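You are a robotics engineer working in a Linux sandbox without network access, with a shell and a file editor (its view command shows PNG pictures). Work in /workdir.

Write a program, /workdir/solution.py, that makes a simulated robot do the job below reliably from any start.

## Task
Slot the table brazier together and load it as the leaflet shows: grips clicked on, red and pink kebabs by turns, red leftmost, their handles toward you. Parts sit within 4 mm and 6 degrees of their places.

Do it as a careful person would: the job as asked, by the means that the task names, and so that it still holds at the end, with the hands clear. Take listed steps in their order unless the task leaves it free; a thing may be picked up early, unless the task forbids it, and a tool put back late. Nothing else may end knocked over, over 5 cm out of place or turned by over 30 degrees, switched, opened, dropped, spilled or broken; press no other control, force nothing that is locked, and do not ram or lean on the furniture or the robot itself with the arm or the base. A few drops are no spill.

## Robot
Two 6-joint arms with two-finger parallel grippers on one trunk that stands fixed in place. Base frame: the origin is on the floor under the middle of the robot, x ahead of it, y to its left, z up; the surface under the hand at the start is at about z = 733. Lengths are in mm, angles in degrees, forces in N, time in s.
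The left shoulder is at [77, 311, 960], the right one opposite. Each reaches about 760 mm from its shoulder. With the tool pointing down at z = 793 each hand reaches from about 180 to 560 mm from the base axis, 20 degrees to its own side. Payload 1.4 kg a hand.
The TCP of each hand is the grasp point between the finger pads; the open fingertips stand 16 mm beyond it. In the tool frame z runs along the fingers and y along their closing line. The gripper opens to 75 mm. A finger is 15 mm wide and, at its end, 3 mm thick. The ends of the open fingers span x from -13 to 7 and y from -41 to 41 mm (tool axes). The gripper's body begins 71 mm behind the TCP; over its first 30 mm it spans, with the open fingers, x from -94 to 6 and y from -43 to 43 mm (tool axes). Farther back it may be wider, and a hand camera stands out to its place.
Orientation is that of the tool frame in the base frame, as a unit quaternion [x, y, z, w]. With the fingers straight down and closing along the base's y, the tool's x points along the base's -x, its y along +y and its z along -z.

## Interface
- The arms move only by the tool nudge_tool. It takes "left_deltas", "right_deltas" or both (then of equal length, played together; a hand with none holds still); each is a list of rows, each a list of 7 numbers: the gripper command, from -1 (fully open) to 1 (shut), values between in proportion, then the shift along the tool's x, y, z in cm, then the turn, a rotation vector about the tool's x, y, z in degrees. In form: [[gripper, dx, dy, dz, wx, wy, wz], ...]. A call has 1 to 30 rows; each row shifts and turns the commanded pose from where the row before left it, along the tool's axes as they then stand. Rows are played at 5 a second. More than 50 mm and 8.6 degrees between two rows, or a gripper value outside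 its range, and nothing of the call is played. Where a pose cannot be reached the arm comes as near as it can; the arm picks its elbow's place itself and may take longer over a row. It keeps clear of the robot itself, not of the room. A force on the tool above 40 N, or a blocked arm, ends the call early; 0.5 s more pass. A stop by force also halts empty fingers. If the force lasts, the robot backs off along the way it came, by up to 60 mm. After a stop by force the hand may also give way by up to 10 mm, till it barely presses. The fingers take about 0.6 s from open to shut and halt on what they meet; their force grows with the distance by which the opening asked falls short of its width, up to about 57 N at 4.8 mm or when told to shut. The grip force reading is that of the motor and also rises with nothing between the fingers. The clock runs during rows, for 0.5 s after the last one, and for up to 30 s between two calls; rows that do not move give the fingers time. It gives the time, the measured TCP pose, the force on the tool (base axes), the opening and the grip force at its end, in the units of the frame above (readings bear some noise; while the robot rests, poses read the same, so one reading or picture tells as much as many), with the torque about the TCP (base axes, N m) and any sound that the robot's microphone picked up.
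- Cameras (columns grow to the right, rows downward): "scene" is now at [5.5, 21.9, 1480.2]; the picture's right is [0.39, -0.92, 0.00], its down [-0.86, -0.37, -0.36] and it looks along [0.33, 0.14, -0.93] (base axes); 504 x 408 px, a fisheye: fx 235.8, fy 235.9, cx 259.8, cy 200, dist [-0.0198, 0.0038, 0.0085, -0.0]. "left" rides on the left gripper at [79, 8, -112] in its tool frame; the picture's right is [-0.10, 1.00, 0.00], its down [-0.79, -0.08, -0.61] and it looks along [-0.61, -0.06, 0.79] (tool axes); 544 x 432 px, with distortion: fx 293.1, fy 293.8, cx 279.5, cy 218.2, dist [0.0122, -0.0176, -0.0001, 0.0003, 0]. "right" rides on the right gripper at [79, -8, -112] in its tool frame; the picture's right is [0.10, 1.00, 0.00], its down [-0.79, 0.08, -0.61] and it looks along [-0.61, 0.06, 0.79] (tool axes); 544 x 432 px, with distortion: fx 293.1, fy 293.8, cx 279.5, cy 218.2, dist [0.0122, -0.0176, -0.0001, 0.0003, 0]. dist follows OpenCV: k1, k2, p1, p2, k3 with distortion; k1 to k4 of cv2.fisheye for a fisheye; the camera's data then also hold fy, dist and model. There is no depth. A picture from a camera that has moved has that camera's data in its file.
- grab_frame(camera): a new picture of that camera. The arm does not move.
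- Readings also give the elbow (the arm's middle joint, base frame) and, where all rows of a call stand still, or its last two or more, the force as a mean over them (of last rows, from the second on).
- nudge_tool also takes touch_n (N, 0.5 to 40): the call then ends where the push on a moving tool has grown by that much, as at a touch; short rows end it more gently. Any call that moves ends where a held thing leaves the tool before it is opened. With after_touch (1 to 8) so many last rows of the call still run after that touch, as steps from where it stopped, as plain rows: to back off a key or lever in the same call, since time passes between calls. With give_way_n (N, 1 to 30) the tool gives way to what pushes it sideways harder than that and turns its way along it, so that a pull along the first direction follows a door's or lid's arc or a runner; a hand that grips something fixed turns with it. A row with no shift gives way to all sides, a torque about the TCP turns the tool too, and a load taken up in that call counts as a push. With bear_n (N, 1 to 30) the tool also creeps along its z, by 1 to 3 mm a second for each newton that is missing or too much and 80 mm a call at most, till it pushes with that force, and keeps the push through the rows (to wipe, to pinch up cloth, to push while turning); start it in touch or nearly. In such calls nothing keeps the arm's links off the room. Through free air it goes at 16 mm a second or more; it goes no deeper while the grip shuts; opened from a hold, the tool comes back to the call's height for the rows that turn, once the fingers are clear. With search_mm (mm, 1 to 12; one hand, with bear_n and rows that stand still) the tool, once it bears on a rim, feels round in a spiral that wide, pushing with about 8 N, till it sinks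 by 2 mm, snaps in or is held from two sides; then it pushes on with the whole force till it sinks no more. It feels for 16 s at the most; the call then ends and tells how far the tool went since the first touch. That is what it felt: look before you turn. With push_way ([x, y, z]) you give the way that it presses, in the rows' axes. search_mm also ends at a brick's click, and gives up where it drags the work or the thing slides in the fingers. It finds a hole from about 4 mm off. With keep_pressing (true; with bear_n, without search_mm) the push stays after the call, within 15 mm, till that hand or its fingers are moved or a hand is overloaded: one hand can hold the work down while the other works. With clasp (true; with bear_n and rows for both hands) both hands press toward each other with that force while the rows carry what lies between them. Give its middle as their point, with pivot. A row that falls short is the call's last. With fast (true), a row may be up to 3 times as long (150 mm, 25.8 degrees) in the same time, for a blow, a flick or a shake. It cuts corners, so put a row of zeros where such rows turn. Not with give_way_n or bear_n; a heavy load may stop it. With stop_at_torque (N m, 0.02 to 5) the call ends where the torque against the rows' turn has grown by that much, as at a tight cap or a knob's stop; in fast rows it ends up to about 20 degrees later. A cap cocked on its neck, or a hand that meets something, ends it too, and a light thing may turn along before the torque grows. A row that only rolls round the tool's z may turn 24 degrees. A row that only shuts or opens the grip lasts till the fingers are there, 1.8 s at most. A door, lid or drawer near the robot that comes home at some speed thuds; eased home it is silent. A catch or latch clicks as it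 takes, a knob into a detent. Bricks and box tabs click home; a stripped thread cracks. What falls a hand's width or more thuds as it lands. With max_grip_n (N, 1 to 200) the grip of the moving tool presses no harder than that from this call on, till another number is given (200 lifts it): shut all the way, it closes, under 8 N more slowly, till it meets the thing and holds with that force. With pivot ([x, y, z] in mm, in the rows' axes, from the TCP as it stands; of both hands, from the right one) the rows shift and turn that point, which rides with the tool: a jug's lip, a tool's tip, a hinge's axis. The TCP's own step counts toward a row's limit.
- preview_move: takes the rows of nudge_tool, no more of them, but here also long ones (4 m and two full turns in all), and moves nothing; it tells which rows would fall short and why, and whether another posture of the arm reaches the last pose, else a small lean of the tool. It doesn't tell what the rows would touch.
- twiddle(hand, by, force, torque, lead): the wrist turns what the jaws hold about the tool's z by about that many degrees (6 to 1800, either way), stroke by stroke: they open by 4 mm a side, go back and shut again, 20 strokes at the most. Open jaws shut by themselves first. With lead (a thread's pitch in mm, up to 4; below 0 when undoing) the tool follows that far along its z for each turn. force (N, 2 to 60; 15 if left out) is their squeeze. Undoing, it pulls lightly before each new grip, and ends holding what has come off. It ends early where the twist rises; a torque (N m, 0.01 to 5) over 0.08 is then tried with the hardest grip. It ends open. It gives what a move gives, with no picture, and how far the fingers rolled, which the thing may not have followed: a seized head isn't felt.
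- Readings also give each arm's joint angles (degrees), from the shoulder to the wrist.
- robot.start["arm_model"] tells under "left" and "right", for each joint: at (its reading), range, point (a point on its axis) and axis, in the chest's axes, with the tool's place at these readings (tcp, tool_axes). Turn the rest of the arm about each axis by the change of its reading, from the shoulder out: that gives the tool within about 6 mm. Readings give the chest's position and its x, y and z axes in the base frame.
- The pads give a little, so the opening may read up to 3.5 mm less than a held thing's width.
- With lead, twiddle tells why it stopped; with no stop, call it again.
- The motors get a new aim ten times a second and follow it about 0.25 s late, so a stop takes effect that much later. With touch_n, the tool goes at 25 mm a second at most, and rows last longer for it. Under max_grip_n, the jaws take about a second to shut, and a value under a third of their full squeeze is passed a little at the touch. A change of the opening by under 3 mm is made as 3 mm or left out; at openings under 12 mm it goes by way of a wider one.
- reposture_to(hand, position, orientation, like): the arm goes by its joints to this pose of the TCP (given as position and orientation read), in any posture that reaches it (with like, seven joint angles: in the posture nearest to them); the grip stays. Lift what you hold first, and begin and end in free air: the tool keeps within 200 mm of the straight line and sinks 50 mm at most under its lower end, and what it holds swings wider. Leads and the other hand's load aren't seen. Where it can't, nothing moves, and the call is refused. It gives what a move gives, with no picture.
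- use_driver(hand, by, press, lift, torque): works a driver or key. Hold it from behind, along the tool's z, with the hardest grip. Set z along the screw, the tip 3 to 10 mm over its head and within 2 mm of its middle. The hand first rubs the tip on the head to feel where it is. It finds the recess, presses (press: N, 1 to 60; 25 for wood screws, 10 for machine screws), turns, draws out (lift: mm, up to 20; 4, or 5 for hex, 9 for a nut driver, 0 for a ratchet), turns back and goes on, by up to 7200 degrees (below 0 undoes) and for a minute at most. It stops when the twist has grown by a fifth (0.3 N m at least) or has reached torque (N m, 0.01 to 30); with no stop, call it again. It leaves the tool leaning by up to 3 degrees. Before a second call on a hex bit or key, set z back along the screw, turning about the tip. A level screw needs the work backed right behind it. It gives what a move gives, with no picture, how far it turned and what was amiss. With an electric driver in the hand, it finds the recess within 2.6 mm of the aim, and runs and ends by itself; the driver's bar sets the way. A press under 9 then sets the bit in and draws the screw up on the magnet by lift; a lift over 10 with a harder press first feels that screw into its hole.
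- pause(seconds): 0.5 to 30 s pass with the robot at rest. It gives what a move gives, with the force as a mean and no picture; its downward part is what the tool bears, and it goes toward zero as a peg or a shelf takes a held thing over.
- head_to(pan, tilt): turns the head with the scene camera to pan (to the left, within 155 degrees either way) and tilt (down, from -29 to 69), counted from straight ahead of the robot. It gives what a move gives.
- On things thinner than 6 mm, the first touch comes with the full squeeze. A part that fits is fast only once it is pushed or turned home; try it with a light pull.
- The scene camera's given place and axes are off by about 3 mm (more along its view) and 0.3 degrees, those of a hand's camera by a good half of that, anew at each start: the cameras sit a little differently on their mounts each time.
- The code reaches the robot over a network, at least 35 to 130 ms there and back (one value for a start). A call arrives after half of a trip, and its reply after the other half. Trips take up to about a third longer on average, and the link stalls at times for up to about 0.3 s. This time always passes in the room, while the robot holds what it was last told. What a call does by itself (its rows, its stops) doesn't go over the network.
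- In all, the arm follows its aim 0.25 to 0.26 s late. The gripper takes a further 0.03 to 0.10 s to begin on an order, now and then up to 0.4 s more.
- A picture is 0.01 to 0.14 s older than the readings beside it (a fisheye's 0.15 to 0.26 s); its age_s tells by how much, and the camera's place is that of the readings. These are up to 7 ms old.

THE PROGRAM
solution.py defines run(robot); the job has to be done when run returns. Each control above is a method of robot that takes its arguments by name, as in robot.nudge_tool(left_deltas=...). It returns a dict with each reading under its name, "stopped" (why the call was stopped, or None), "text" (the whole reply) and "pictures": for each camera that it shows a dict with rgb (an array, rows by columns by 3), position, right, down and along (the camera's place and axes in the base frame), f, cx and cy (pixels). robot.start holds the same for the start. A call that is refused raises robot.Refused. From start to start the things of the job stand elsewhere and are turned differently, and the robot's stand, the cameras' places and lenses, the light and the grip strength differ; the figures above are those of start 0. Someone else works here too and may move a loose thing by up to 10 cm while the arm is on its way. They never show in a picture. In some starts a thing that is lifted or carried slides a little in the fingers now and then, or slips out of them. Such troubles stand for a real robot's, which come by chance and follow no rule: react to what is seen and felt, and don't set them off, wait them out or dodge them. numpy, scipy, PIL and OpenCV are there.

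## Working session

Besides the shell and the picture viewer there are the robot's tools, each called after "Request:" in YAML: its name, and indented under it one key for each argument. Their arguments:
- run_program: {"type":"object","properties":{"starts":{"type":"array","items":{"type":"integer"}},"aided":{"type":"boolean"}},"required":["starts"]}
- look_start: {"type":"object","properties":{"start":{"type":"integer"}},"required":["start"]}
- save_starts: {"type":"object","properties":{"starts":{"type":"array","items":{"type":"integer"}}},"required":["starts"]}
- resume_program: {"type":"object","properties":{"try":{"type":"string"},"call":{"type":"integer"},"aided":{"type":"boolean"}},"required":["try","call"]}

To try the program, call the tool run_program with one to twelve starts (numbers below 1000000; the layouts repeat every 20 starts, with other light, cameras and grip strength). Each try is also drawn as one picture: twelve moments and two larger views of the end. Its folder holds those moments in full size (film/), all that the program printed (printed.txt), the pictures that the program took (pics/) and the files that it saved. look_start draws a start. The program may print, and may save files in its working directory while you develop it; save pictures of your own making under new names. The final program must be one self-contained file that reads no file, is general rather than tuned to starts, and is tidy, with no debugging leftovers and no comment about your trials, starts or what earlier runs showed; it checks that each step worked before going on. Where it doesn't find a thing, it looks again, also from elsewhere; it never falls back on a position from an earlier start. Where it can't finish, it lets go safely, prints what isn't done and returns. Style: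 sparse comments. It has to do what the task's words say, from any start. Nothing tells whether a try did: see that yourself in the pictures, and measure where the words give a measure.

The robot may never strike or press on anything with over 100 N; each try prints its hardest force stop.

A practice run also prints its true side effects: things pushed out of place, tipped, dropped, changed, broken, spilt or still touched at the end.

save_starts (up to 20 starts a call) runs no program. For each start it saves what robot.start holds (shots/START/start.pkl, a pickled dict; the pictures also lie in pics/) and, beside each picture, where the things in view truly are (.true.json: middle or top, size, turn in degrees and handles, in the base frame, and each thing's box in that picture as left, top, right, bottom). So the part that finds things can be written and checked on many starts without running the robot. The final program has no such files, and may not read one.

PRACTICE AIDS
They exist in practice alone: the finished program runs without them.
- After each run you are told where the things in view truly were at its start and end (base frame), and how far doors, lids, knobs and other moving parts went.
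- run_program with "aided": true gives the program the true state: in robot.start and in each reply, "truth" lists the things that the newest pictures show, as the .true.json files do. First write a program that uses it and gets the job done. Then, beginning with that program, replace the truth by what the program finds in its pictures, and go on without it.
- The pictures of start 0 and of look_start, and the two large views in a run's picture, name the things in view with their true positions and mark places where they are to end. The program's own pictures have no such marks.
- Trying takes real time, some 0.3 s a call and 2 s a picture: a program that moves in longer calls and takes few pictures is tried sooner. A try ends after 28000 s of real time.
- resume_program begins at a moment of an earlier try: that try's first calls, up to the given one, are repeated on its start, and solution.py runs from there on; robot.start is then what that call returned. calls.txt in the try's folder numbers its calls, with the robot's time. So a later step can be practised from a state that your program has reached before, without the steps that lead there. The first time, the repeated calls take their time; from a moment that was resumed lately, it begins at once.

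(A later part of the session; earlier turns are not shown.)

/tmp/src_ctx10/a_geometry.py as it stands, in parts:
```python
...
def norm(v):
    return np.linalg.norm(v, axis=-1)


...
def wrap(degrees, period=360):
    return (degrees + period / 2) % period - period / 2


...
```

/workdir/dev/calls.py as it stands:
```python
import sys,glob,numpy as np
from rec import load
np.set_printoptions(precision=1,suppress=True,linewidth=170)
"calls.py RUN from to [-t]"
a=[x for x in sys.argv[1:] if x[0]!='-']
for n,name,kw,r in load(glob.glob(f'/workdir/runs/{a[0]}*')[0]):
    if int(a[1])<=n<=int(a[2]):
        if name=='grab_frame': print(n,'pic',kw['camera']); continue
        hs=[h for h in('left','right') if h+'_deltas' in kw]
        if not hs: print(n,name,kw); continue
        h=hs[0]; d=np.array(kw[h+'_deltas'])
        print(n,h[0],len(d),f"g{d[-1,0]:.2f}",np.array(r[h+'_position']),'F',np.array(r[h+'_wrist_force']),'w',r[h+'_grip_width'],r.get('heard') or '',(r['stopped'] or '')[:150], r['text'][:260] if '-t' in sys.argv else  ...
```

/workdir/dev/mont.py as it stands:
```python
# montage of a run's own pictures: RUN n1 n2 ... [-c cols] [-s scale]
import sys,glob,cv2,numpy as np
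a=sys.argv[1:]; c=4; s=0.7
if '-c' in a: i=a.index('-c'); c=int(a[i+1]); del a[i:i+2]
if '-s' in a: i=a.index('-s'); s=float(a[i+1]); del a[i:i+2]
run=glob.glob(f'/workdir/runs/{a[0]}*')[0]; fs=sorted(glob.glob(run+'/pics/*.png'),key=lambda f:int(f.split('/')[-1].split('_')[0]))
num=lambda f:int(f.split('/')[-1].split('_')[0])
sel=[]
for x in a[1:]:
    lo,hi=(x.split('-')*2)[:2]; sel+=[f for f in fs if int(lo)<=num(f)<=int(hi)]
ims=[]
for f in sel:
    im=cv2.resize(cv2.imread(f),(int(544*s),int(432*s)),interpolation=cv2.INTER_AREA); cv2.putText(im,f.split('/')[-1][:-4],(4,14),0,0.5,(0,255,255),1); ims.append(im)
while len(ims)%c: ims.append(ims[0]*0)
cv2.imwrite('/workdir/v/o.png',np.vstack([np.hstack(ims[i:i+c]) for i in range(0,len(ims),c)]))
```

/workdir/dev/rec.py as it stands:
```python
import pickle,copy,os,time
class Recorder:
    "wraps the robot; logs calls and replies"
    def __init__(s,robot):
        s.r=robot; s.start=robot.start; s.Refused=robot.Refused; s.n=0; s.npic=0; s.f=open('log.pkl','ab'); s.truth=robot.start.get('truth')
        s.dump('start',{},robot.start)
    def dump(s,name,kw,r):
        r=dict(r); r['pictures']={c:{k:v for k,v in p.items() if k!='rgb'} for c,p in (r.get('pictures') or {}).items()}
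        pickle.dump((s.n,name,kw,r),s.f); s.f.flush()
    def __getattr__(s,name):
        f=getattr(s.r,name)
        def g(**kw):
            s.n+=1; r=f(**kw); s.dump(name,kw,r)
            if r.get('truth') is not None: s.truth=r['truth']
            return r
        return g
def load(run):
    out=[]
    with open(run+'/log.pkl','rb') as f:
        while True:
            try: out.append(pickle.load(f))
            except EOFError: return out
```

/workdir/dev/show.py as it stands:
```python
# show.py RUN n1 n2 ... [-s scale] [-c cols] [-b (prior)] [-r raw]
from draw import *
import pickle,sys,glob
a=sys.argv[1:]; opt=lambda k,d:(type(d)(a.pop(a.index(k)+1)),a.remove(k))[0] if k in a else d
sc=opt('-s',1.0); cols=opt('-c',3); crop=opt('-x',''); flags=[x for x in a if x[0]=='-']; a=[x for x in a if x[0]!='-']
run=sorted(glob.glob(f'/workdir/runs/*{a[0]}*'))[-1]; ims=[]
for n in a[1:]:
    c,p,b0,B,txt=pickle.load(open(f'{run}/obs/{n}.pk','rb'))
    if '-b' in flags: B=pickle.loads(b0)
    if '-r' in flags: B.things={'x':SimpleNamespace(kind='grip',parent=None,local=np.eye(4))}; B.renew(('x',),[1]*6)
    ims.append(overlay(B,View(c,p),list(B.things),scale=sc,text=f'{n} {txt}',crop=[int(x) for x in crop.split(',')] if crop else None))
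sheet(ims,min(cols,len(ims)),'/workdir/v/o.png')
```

View /workdir/v/o.png

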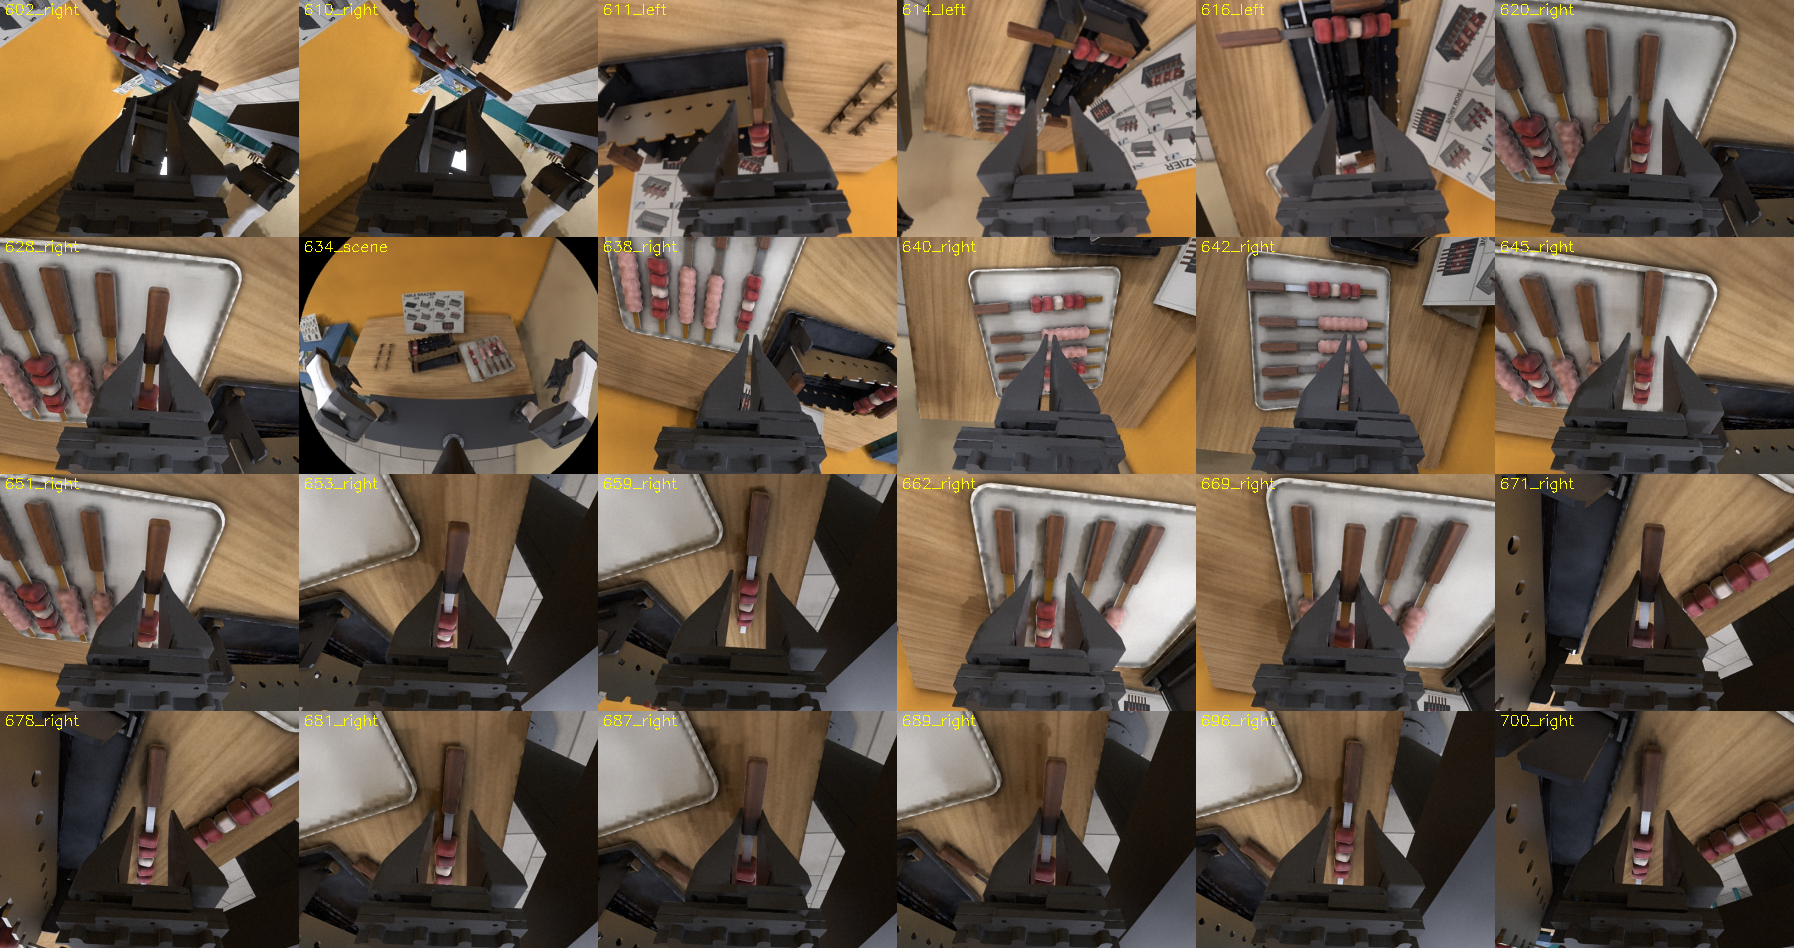

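```bash
cd /workdir/dev; awk '$2>255 && $2<420' ../runs/051_start107/calls.txt | grep grab | awk '{printf "%s:%s ",$1,$2}'; echo; ls ../runs/051_start107/pics/*.png | xargs -n1 basename | awk -F_ '$1>170 && $1<290' | tr '\n' ' '; python3 mont.py 051_start107 190-275 -c 6 -s 0.55
```

```text
168:263.6 172:273.2 178:281.2 180:286.3 183:293.0 184:293.3 192:302.9 196:312.7 202:320.0 204:327.4 207:333.1 208:333.4 218:346.4 219:346.8 223:358.4 228:364.6 230:371.1 235:378.6 236:378.9 245:390.7 249:399.8 255:406.2 257:411.4 261:418.1 262:418.6 
174_left.png 180_left.png 182_left.png 186_left.png 187_right.png 198_right.png 203_left.png 209_left.png 212_left.png 215_left.png 216_right.png 225_right.png 229_left.png 236_left.png 238_left.png 241_left.png 242_right.png 253_right.png 254_left.png 259_left.png 264_left.png 266_left.png 272_left.png 273_right.png 282_right.png 287_left.png 
```

View /workdir/v/o.png

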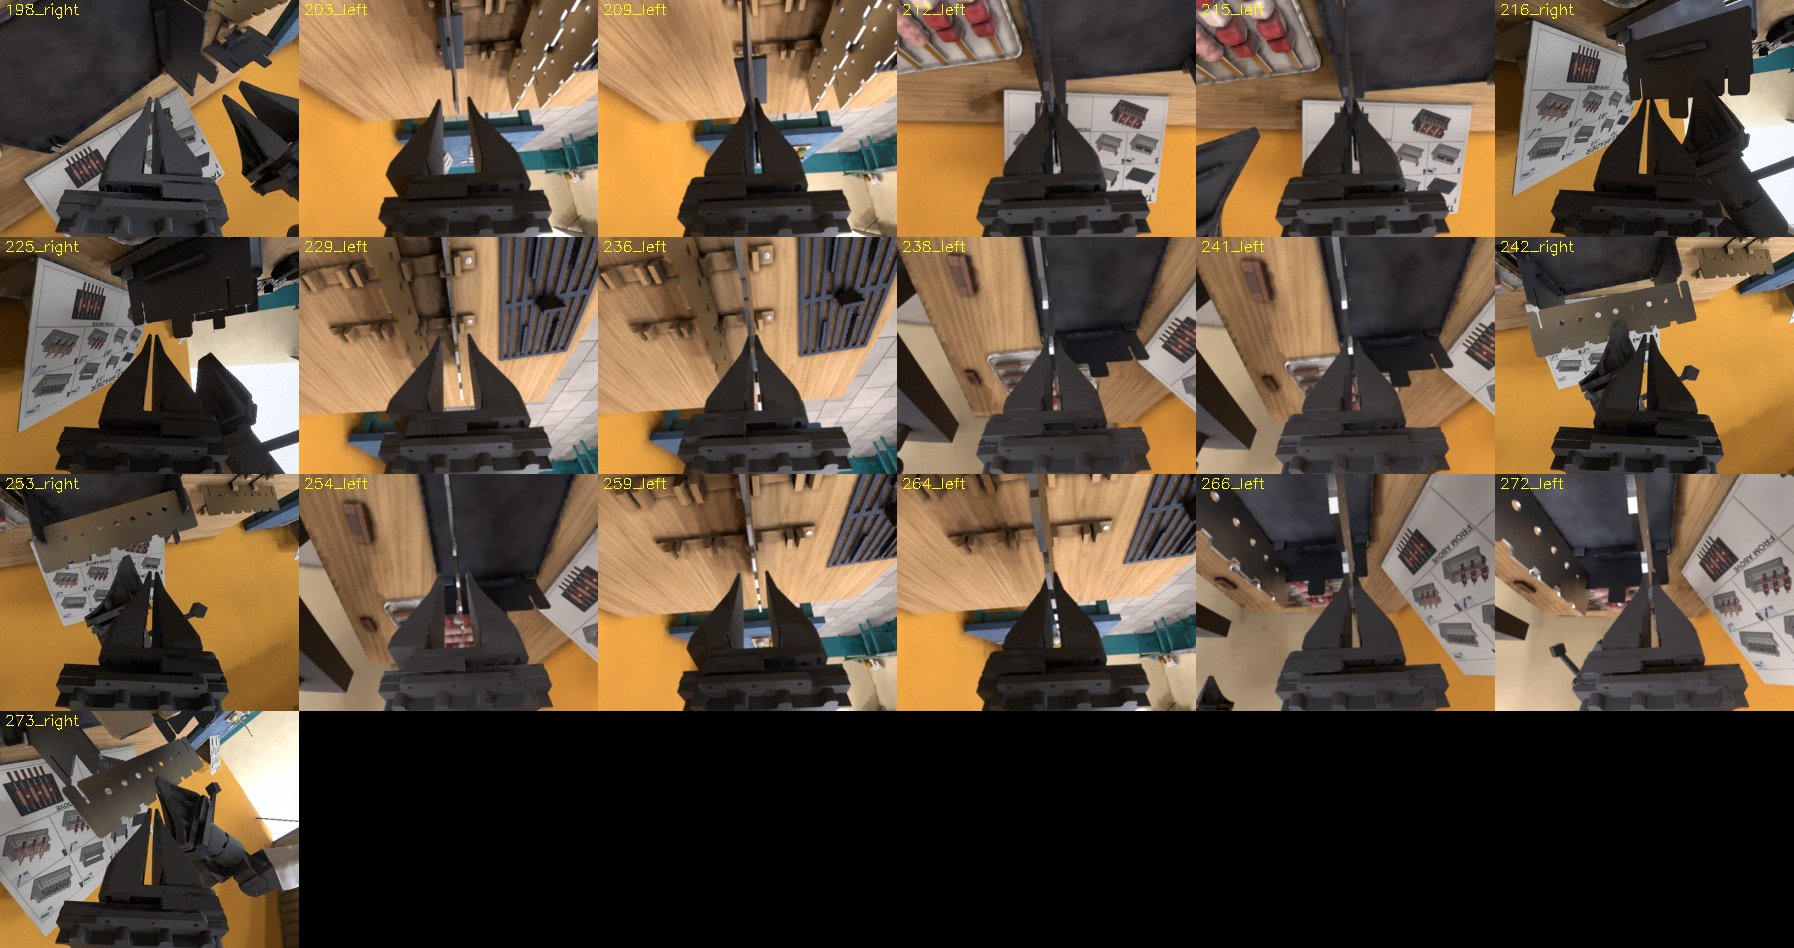

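```bash
cd /workdir/dev; python3 mont.py 051_start107 242 253 282 729-735 -c 3 -s 1.1
```

```text
(no output)
```

View /workdir/v/o.png

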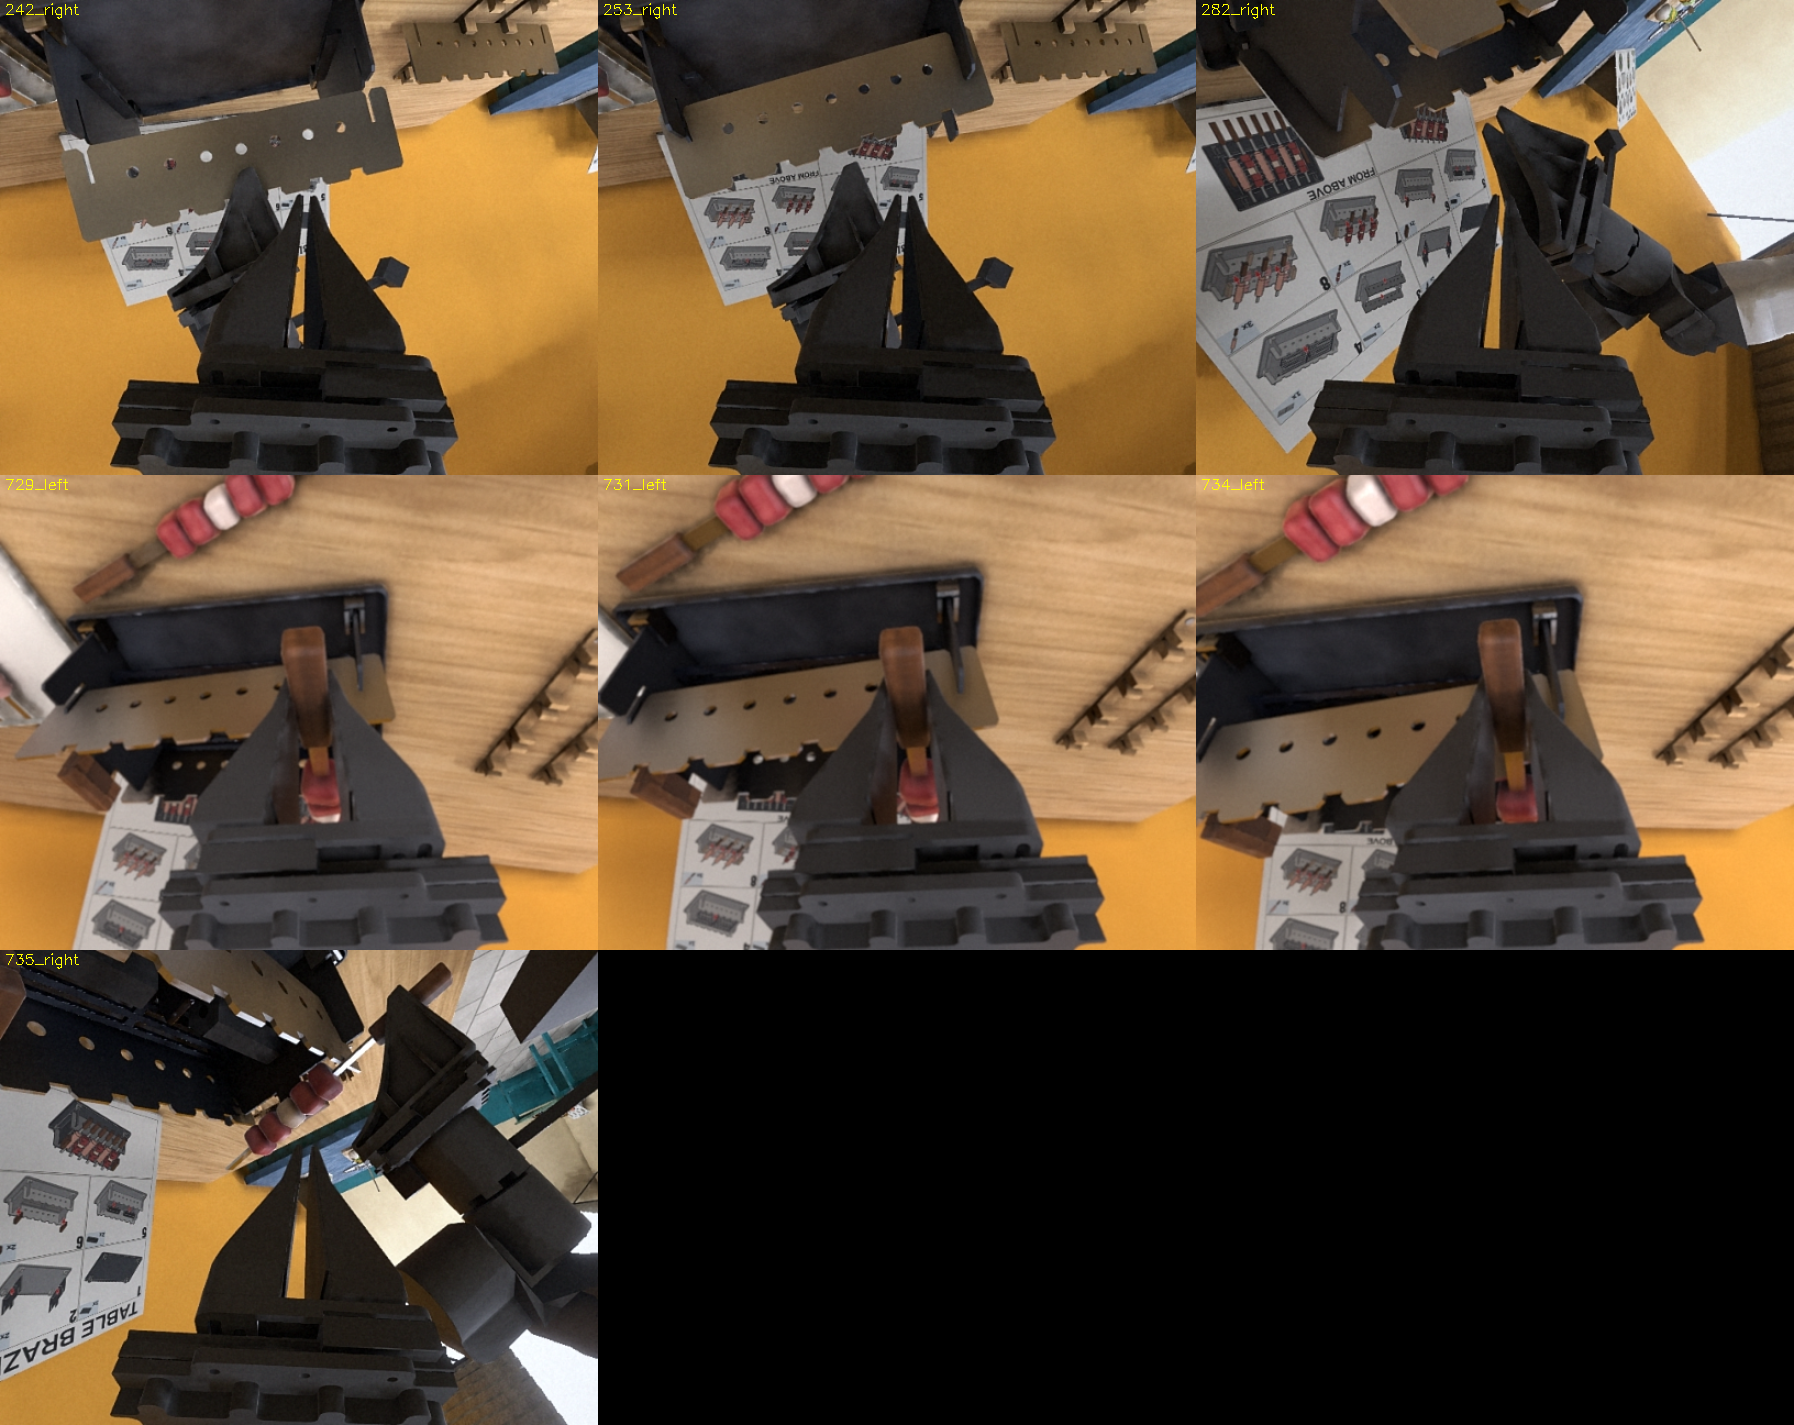

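```bash
cd /workdir/dev; python3 lg.py 052_start105 -p | awk '/put side_plate2/{f=1} f' | grep -v "^  dip" | head -52 | cut -c1-200; cat hook.py | sed -n 1,42p
```

```text
  put side_plate2 left ('side_plate', 1) [3.4 inf]
  [190] L S1:60/66/1.2 Q1:16/28/0.4 Q2:15/14/1.0 S2*:37/89/0.4 B*:8/76/2.5
  blind [-0.3 -0.2 74.3 -0. -0.1 0.1]
  [194] L S1:64/89/2.8 Q2:13/16/1.1 Q1:13/34/0.6 S2*:37/92/0.3 B*:9/81/0.3
  [195] R G:70/91/2.2 S1:57/33/1.4 E2:25/35/1.7 S2*:40/54/2.0 B*:12/100/2.7
  mouth [-9.1 13.2 74.3 0.2 0.5 -2.2] [2.6 1.1 1.4 0.4 1.3 0.5]
  blind [1.2 -1. 74.5 0. 0.2 -0.1]
  [219] L S1:63/64/1.6 Q1:14/26/0.6 Q2:15/10/0.2 S2*:37/91/0.3 B*:8/88/2.4
  [220] R G:70/93/2.0 E2:25/48/2.4 S1:57/28/1.6 S2*:41/61/2.2 B*:12/97/2.2
  mouth [-0.3 -1.6 77.5 -0. -0.6 -0.1] [2.1 1. 0.6 0.4 0.5 0.5]
  blind [-0.7 -0.5 70.3 0.3 -0.2 0. ]
  [246] L S1:64/66/1.7 Q2:14/15/0.3 Q1:13/30/0.5 S2*:37/85/0.4 B*:8/88/2.4
  [247] R G:70/91/1.8 E2:25/41/2.1 S1:54/33/1.9 S2*:40/59/1.7 B*:11/97/2.2
  mouth [-0.8 -0.7 70.7 0.5 -0.2 0.5] [2.1 0.9 0.6 0.3 0.5 0.5]
  !! f_motion.Setback: side_plate2 does not go in carry_on:32 carry_on:294 put:246
CK 273 S1 clock 448 t=539
  put side_plate2 left ('side_plate', 1) [3.4 inf]
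  [275] L S1:60/70/2.3 Q1:17/24/0.5 Q2:17/11/1.1 S2*:37/90/0.3 B*:8/94/2.4
  blind [1. 0.4 73.3 0.2 -0.1 0.1]
  [279] L S1:63/86/3.6 Q2:13/13/0.5 Q1:14/37/0.6 S2*:37/85/0.3 B*:9/94/0.4
  [280] R E1:30/61/3.8 T:10/82/2.1 r1:10/70/1.0 S2*:45/56/2.1 B*:10/97/1.5
  mouth [-5. 10.5 74. 0.7 1.3 -1.6] [1.2 1.7 1. 0.5 0.4 0.4]
  down [-3.2 -1.3 34.8 -0.6 0.9 -0.1] [0.4 -2.1 10.5]
  blind [-0.9 -0.3 73.9 0.2 -0. -0.1]
  [288] L S1:64/59/4.2 Q1:11/48/0.6 Q2:13/7/0.1 S2*:36/93/0.3 B*:9/85/0.5
  [289] R E1:30/60/2.4 T:10/82/0.8 r1:10/73/0.4 S2*:44/67/1.6 B*:10/99/0.7
  mouth [-1.7 -6.5 72.1 0.9 -0.4 -0. ] [0.9 1.6 0.9 0.5 0.4 0.4]
  down [-2.2 -2.4 5.7 -1.1 0.6 -0.4] [1.4 -1.4 8.4]
  [301] R T:10/94/0.2 E1:25/91/1.8 r1:9/70/0.2 S2*:44/80/2.5
  placed [0.6 -0.6 0.3 0.6 0.2 -0. ]
CK 301 S2 clock 486 t=598
  choose ('left', 'grate') flat [0. -2. 23.6 -114. 114. 24.2] 1.3
  [305] L G*:216/93/5.7
  at grasp [-0. 0.7 0.7]
  closed 5.9 [-0.2 0.3 0.1 -0.4 -0.3 0.1]
  [311] L G*:240/95/1.5
  in hand 5.9 [-0.5 0. -1. -0.1 -0.6 0.1]
CK 311 S2 clock 502 t=610
  put grate left ('grate', 0) [inf 0.8]
  [313] L S2:29/89/1.0 E2:11/80/0.4 G*:241/93/0.9 B*:0/0/0.0
  blind [-0.2 0.6 77.4 -0.1 0. 0.3]
  [316] L S1:54/91/3.7 E1:16/86/3.6 E2:12/29/1.0 G*:241/92/0.7 B*:0/0/0.0
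  [317] R E2:17/74/0.8 S1:39/96/2.9 Q2:15/97/1.3 G*:94/83/3.9 B*:5/44/0.4
  mouth [1.2 -2.4 79. 0.5 -0. 0.4] [0.3 0.2 0.2 0.2 0.1 0.1]
  down [0.2 -0.1 -0.9 -0. 0. -0.2] [-0. -0.2 2.1]
  [329] R E2:15/85/0.9 Q2:15/97/0.9 S1:34/93/0.7 G*:59/86/0.7
  placed [0.6 -0.2 -0.2 -0. 0.1 -0.7]
CK 329 G clock 529 t=639
  choose ('left', 'briquette2') edge [0.9 0. 4.9 179.3 0. -15.7] 2.8
  [333] L Q1:12/94/1.0 g1:9/94/0.7 g2:9/88/1.6 Q2*:29/92/2.5
  at grasp [-0.4 -0.7 0.3]
  closed 35.3 [0.8 0.6 -0.5 0. 0.2 -0. ]
import sys,os,time,pickle; sys.path[:0]=['/workdir/src','/workdir/dev']
import d_vision, g_looking
from draw import *
from rec import Recorder
np.set_printoptions(precision=1,suppress=True,linewidth=170)
LOG=None; T0=time.time()
def log(*a):
    global LOG
    if LOG is None: LOG=open('dev.log','a')
    print(*a,file=LOG,flush=True)
def truth_things(B,truth,sig=1.5,seed=0):
    cnt={}; rng=np.random.default_rng(seed)
    for t in truth:
        k,T=true_pose(t); sg=[sig,sig,.3,.1,.1,1]
        if 'plate' in k: sg=[sig,sig,.5,1,.3,1]
        if k in('grate','briquette','grip'): T[2,3]+=TABLE-carry(T,SHAPES[k].corners)[:,2].min()
        if t['tilt']>45: sg=[sig,.5,sig,.5,1,.5] if k=='grip' else [2,2,2,2,2,2]
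        if 'kebab' in k:
            sg=[2,sig,.5,3,1,1]; T[2,3]=751.7
        cnt[k]=cnt.get(k,0)+1; n=k if k in('base','grate') else f'{k}{cnt[k]}'; B.put(n,k,T,sg)
        if k=='end_plate' and t['tilt'] in(98,99) and t['centre'][2]<=745: snap(B,n)
    sp=min(B.named('side_plate'),key=lambda n:B.pose(n)[0,3])
    B.put('rack','rack',shift(*B.pose(sp)[:2,3],TABLE)@turn('z',-90),[1]*6)
    kb=B.named('red_kebab','pink_kebab')
    B.put('tray','tray',shift(*np.mean([carry(B.pose(n),[[-35,0,0]])[0] for n in kb],0)[:2],TABLE)@turn('z',heading(B.pose(kb[0]))),[2,2,.3,.1,.1,1])
    B.fence=np.array([B.pose('tray')[1,3]-380,B.pose('rack')[1,3]+450])
def watch(cls):
    "logs each observation and keeps picture + belief"
    pic,obs=cls.picture,cls.observe
    def picture(s,c):
        s._view=pic(s,c); s._before=pickle.dumps(slim(s.belief)); return s._view
    def observe(s,c,focus=(),*a,**k):
        r=obs(s,c,focus,*a,**k); n=s.robot.n
        txt=' '.join(f"{short(n_)}{'*' if n_ in focus else ''}:{f.seen:.0f}/{f.quality*100:.0f}/{f.step:.1f}" for n_,f in r.items())
        log(f'  [{n}] {c[0].upper()} {txt}')
        v=s._view; os.makedirs('obs',exist_ok=True)
        pickle.dump((c,dict(rgb=v.rgb.astype('u1'),f=v.focal[0],fy=v.focal[1],cx=v.centre[0],cy=v.centre[1],dist=v.dist,model='fish' if v.fisheye else ''),s._before,slim(s.belief),txt),open(f'obs/{n}.pk','wb'))
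        return r
    cls.picture,cls.observe=picture,observe
def slim(B):
    import copy; B=copy.copy(B); return B
def short(n): return {'end_':'E','side':'S','grat':'G','briq':'Q','grip':'g','red_':'r','pink':'p','base':'B','tray':'T'}.get(n[:4],n)+(n[-1] if n[-1].isdigit() else '')
```

```bash
cd /workdir/dev; python3 lg.py 052_start105 -p | awk '/put side_plate2/{exit} 1' | tail -32 | cut -c1-200; python3 show.py 052_start105 190 194 195 280 -c 2 -s 1.5
```

```text
  [136] L Q1:17/93/1.3 r2:10/51/0.6 p1:9/50/1.1 E1*:41/92/4.4 B*:11/94/0.7
  mouth [-0.7 0.4 27.1 0. 0.1 0. ] [0.3 0.2 0.4 0.1 0.2 0.1]
  dip (0, 0) [0.4 -0.3 10.8 0.1 -0.1 -0.2] [0.2 -0.5 0.8]
  down [0.7 -0.2 -0.8 0.1 -0.1 -0.2] [0.5 -0.4 2.2]
  [146] L Q1:17/93/1.0 B:11/94/1.0 r3:12/59/0.8 E1*:42/92/1.0
  placed [0.5 0.1 -0.2 -0.4 -0. -0. ]
CK 146 E1 clock 258 t=267
  choose ('left', 'side_plate1') flat [1.9 0. 60.7 177.8 0. -28.2] 1.1
  [151] L G:121/86/3.7 S2:51/86/1.0 S1*:56/82/1.7
  at grasp [0.8 -0.4 0.2]
  closed 2.8 [-1. -0.4 0.7 0. -0.2 -0.1]
  [158] L G:125/87/2.6 S2:61/83/0.7 S1*:38/87/0.4
  in hand 2.8 [-0.2 -0. 0.7 -0.1 -0.4 0.1]
CK 158 E1 clock 279 t=286
  put side_plate1 left ('side_plate', 0) [0.6 inf]
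  [161] L E1:28/86/1.1 Q1:19/95/3.7 g1:9/87/1.0 S1*:38/95/0.3 B*:11/99/0.8
  blind [0.7 0.4 72.7 -0.1 0.1 0.1]
  [164] L E1:29/84/2.2 Q1:19/93/1.8 g1:10/77/0.5 S1*:38/94/0.4 B*:12/100/0.8
  [165] R G:43/87/0.8 E2:15/89/0.3 Q1:10/84/1.2 S1*:52/84/0.5 B*:7/96/0.2
  mouth [1.3 0. 73.1 -0.2 0.1 0.1] [0.4 0.2 0.3 0.1 0.1 0.1]
  dip (0, 0) [-0. 1.5 55.6 -0.1 -0.1 -0.3] [-1.5 -0.1 0.6]
  down [1.3 0.6 -1.1 0.2 -0.1 0.2] [-0.5 1.3 2. ]
  [177] R G:43/85/2.2 E2:15/87/1.0 Q1:10/84/1.3 S1*:40/86/1.3
  placed [0.3 0.5 -0.2 0.2 -0. 0.3]
CK 177 S1 clock 312 t=340
  choose ('left', 'side_plate2') flat [2.7 0. 60.3 -0. -153. -0. ] 4.2
  [181] L G:108/81/2.6 Q2:15/100/1.1 S2*:49/75/1.5
  at grasp [-0.3 -0.4 0.5]
  closed 2.8 [0.1 0. 0.5 0.3 0.2 -0.1]
  [187] L G:121/81/3.1 Q2:14/98/1.1 S2*:37/89/0.6
  in hand 2.8 [0.4 0. 0.7 -0.2 0.3 0.1]
CK 187 S1 clock 330 t=355Traceback (most recent call last):
  File "/workdir/dev/lg.py", line 21, in <module>
    if P: print(l)
          ~~~~~^^^
BrokenPipeError: [Errno 32] Broken pipe
```

View /workdir/v/o.png

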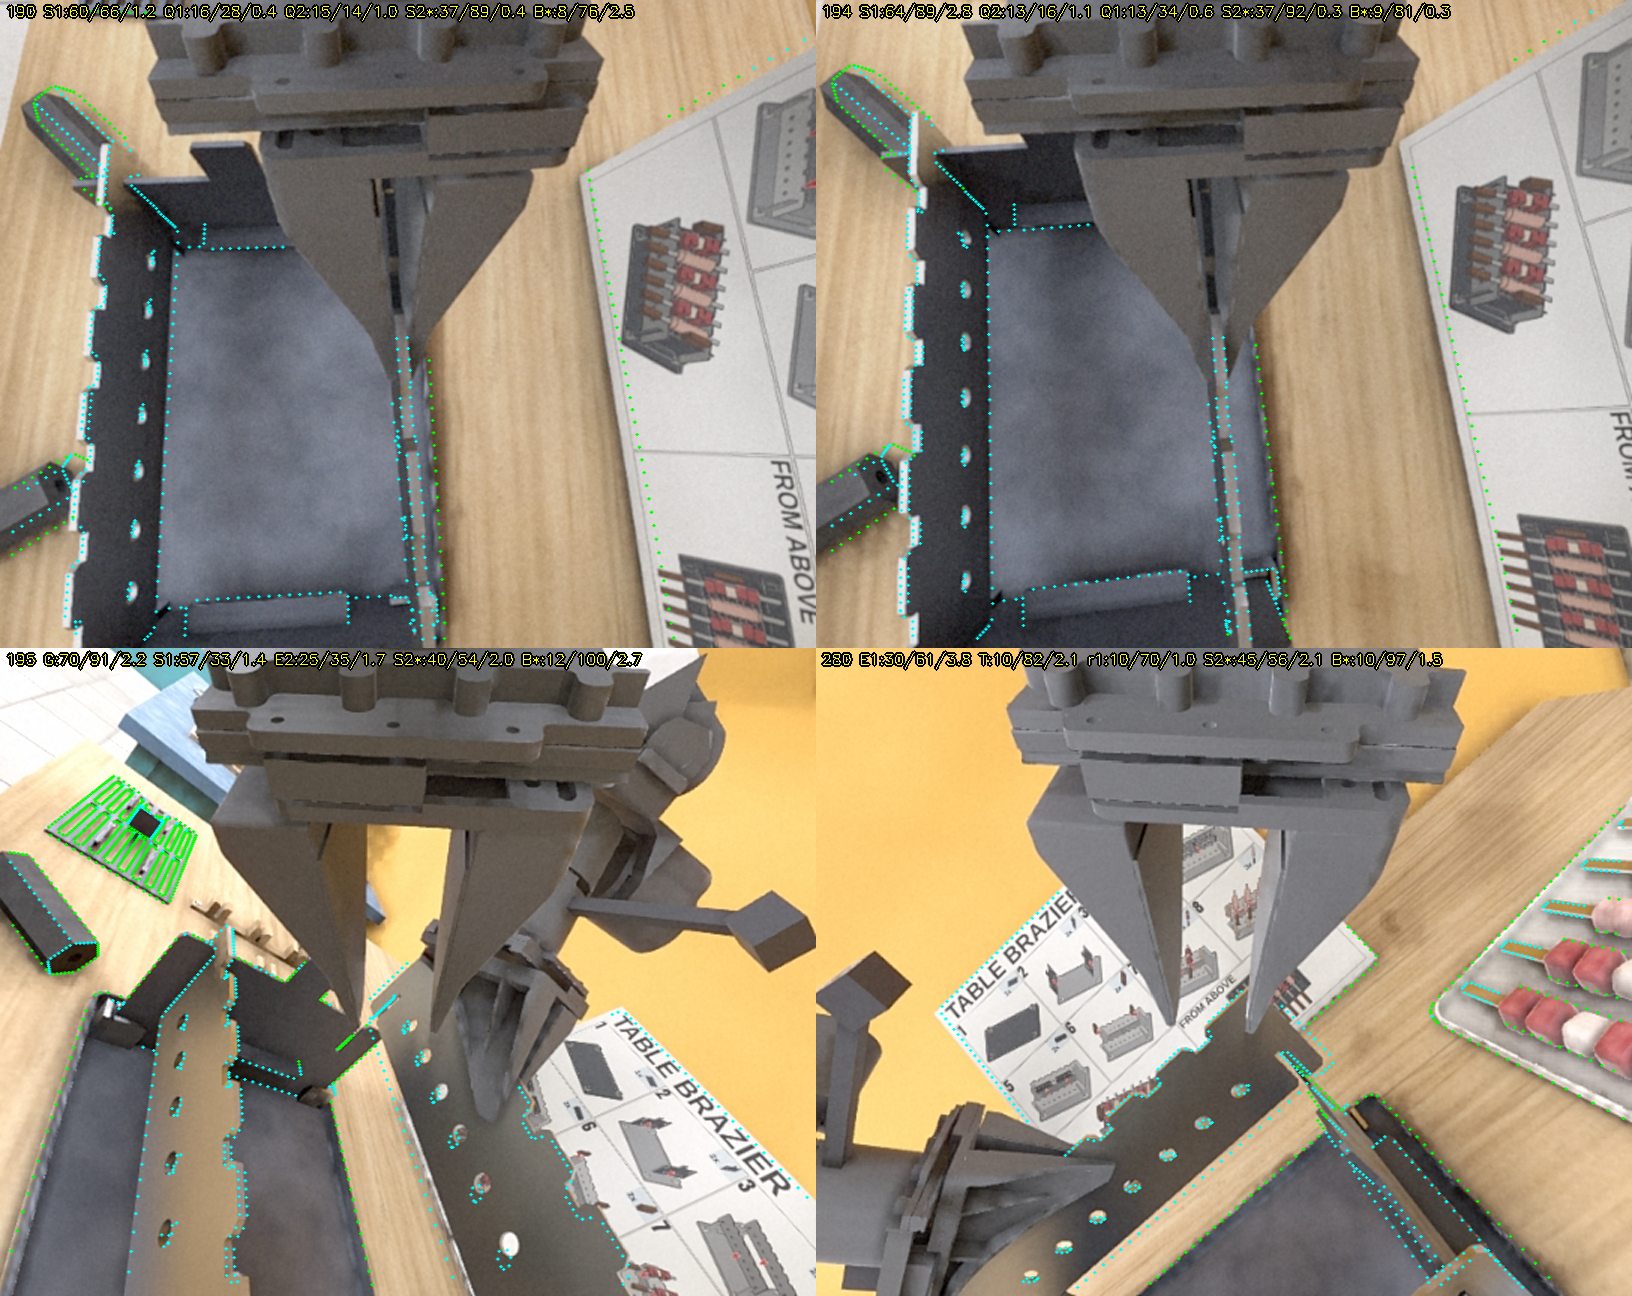

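```bash
cd /workdir/dev; cat > t56.py <<'EOF'
# when did things that were not held truly move
from hook import *
from rec import load
import glob
for run in sys.argv[2:]:
  for d in sorted(glob.glob(f'/workdir/runs/{run}*')):
    last={}; out=[]
    try: L=load(d)
    except Exception: continue
    for n,name,kw,r in L:
        T=[t for t in r.get('truth') or [] if sys.argv[1] in t['name']]
        if len(T)==1:
            t=T[0]; v=np.r_[t['centre'][:2],t['yaw']]
            if 'v' in last and (norm((v-last['v'])[:2])>1.5 or abs(wrap(v[2]-last['v'][2]))>1.1): out.append(f"{last['n']}-{n}:{(v-last['v']).round().astype(int)}")
            last=dict(v=v,n=n)
    print(d[-12:],*out)
EOF
python3 t56.py base 052 046_start7 044 043 | cut -c1-260; python3 calls.py 052_start105 186 191 | cut -c1-140
```

```text
052_start102
052_start105 49-50:[-3 -1  2] 50-51:[-7  1  4] 51-52:[-5  2  6] 53-54:[0 3 1] 69-70:[ 0  2 -1] 70-71:[ 1  7 -7]
052_start107 56-57:[ -3  -4 358] 57-58:[-8 -3 -6] 58-59:[-9 -1 -7] 59-60:[-6 -4 -4] 60-61:[-4 -6 -5] 61-62:[-3 -5 -4] 62-63:[ 0 -9 -5] 63-64:[ 2 -4 -4] 64-65:[ 2 -4 -5] 65-66:[ 4 -6 -4] 83-84:[-1 -1 -5] 84-85:[-1 -1 -7] 85-86:[ 0 -1 -5] 86-87:[ 0 -1 -5] 87-88:
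052_start109 66-67:[ 2 -5  2] 67-68:[ 4 -9  5] 68-69:[  -1   -5 -358] 69-70:[-1 -8  2] 70-71:[-3 -6  0] 71-72:[-3 -9  0] 72-73:[-1 -9  0] 73-74:[-1 -9  0] 74-75:[ 0 -7  0] 75-76:[ 0 -2  0] 91-92:[ 0 -8  6] 92-93:[ 0 -9  7] 93-94:[-2 -1  5] 94-95:[-8  7  8] 95-
/046_start73 41-42:[-5 30  0] 60-61:[ 0 -5  0] 61-62:[ -2 -10   0] 62-63:[ -2 -11  -1] 63-64:[ -2 -10   1]
/046_start79 65-66:[-4 -4  2] 66-67:[-4 -2  2] 67-68:[-13  -5   2] 68-69:[-6  0 -1] 69-70:[-7  0  0] 70-71:[-3  1  0]
/044_start21 85-86:[-11  -6   1] 86-87:[-5 -5  1] 87-88:[-12  -7  -1] 88-89:[-11  -6  -1] 89-90:[-4 -2  0] 90-91:[-8 -1  0] 91-92:[-11   0  -1] 92-93:[-5  0  0] 107-108:[-4  0 -1] 108-109:[-17  -2  -3] 109-110:[-4 -1  0]
/044_start30 49-50:[ 7 -5  1] 50-51:[ 12 -11   4] 51-52:[ 3 -2  1] 339-340:[ 22 127   3] 366-367:[-3  3 -1] 380-381:[-10   8  -5] 405-406:[ 0 -2  0]
/044_start35 46-47:[-3 -5  3] 47-48:[ -5 -11   6] 48-49:[-2 -2  3] 49-50:[-3 -4  8] 50-51:[-6  0  6] 51-52:[-7  1  5] 52-53:[-9  0  4] 53-54:[-5 -4  5] 54-55:[-7  3  4] 55-56:[-2  2  0] 56-57:[0 2 0] 73-74:[ 3 -1  2] 74-75:[ 3 -2  6] 75-76:[1 1 5] 76-77:[7 3 6
/044_start47 66-67:[ -3  -1 358] 67-68:[-10  -4  -7] 68-69:[-8 -2 -5] 69-70:[-6 -4 -5] 70-71:[-6 -8 -5] 71-72:[-4 -6 -5] 72-73:[-3 -7 -5] 73-74:[ 0 -8 -4] 74-75:[ 2 -4 -5] 75-76:[ 3 -1 -2] 91-92:[ 2  1 -1] 92-93:[ 1 -6 -6] 93-94:[ 0 -4 -7] 94-95:[ 1 -1 -4] 95-
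/044_start57
/044_start76 49-50:[-4 -3  2] 50-51:[-4 -1  1] 51-52:[-10   2   5] 52-53:[-12   6   5] 53-54:[-2  2  1] 55-56:[-1  5  0] 56-57:[-1  2  0]
/043_start31 65-66:[-2 -2  1] 66-67:[-10  -3  -1] 67-68:[-5 -2  0] 68-69:[-11  -8   3] 69-70:[-8 -2  1] 70-71:[-2 -1  1]
/043_start34 49-50:[-1 -4  0] 50-51:[ -4 -13   4] 52-53:[-1 -3  1]
/043_start56 49-50:[-5 -3  2] 50-51:[-6 -1  4] 51-52:[-9  5  6] 52-53:[-1  2  1] 55-56:[-1  3  0] 56-57:[0 2 1] 250-251:[-36  -4  -1] 251-252:[13 -4  0] 252-253:[4 2 0] 253-254:[-11  -2   0] 254-255:[-10  -1   0] 255-256:[-6 13  3] 256-257:[19 17  3] 257-258:[
/043_start78 105-106:[-5 -5  3] 106-107:[-4 -2  1] 107-108:[-9 -2  2] 108-109:[-8 -1  0] 109-110:[-11   0  -1] 110-111:[-7  1  0] 111-112:[-9  1  0] 112-113:[-7  0  0] 113-114:[-10   1   0] 125-126:[-9 -3  3] 126-127:[-13  -3   5]
186 l 8 g1.00 [499.3 328.6 850.1] F [ 7.3 -3.4 -5.5] w 2.8   
187 pic left
188 l 30 g1.00 [534.4  68.2 985.8] F [-11.1   3.2  -8.2] w 2.8   
189 l 7 g1.00 [533.   25.8 914.1] F [-4.3  0.7 -3.6] w 2.8   
190 pic left
191 l 3 g1.00 [523.9  13.2 916.8] F [-3.2  1.6 -6.6] w 2.8   
```

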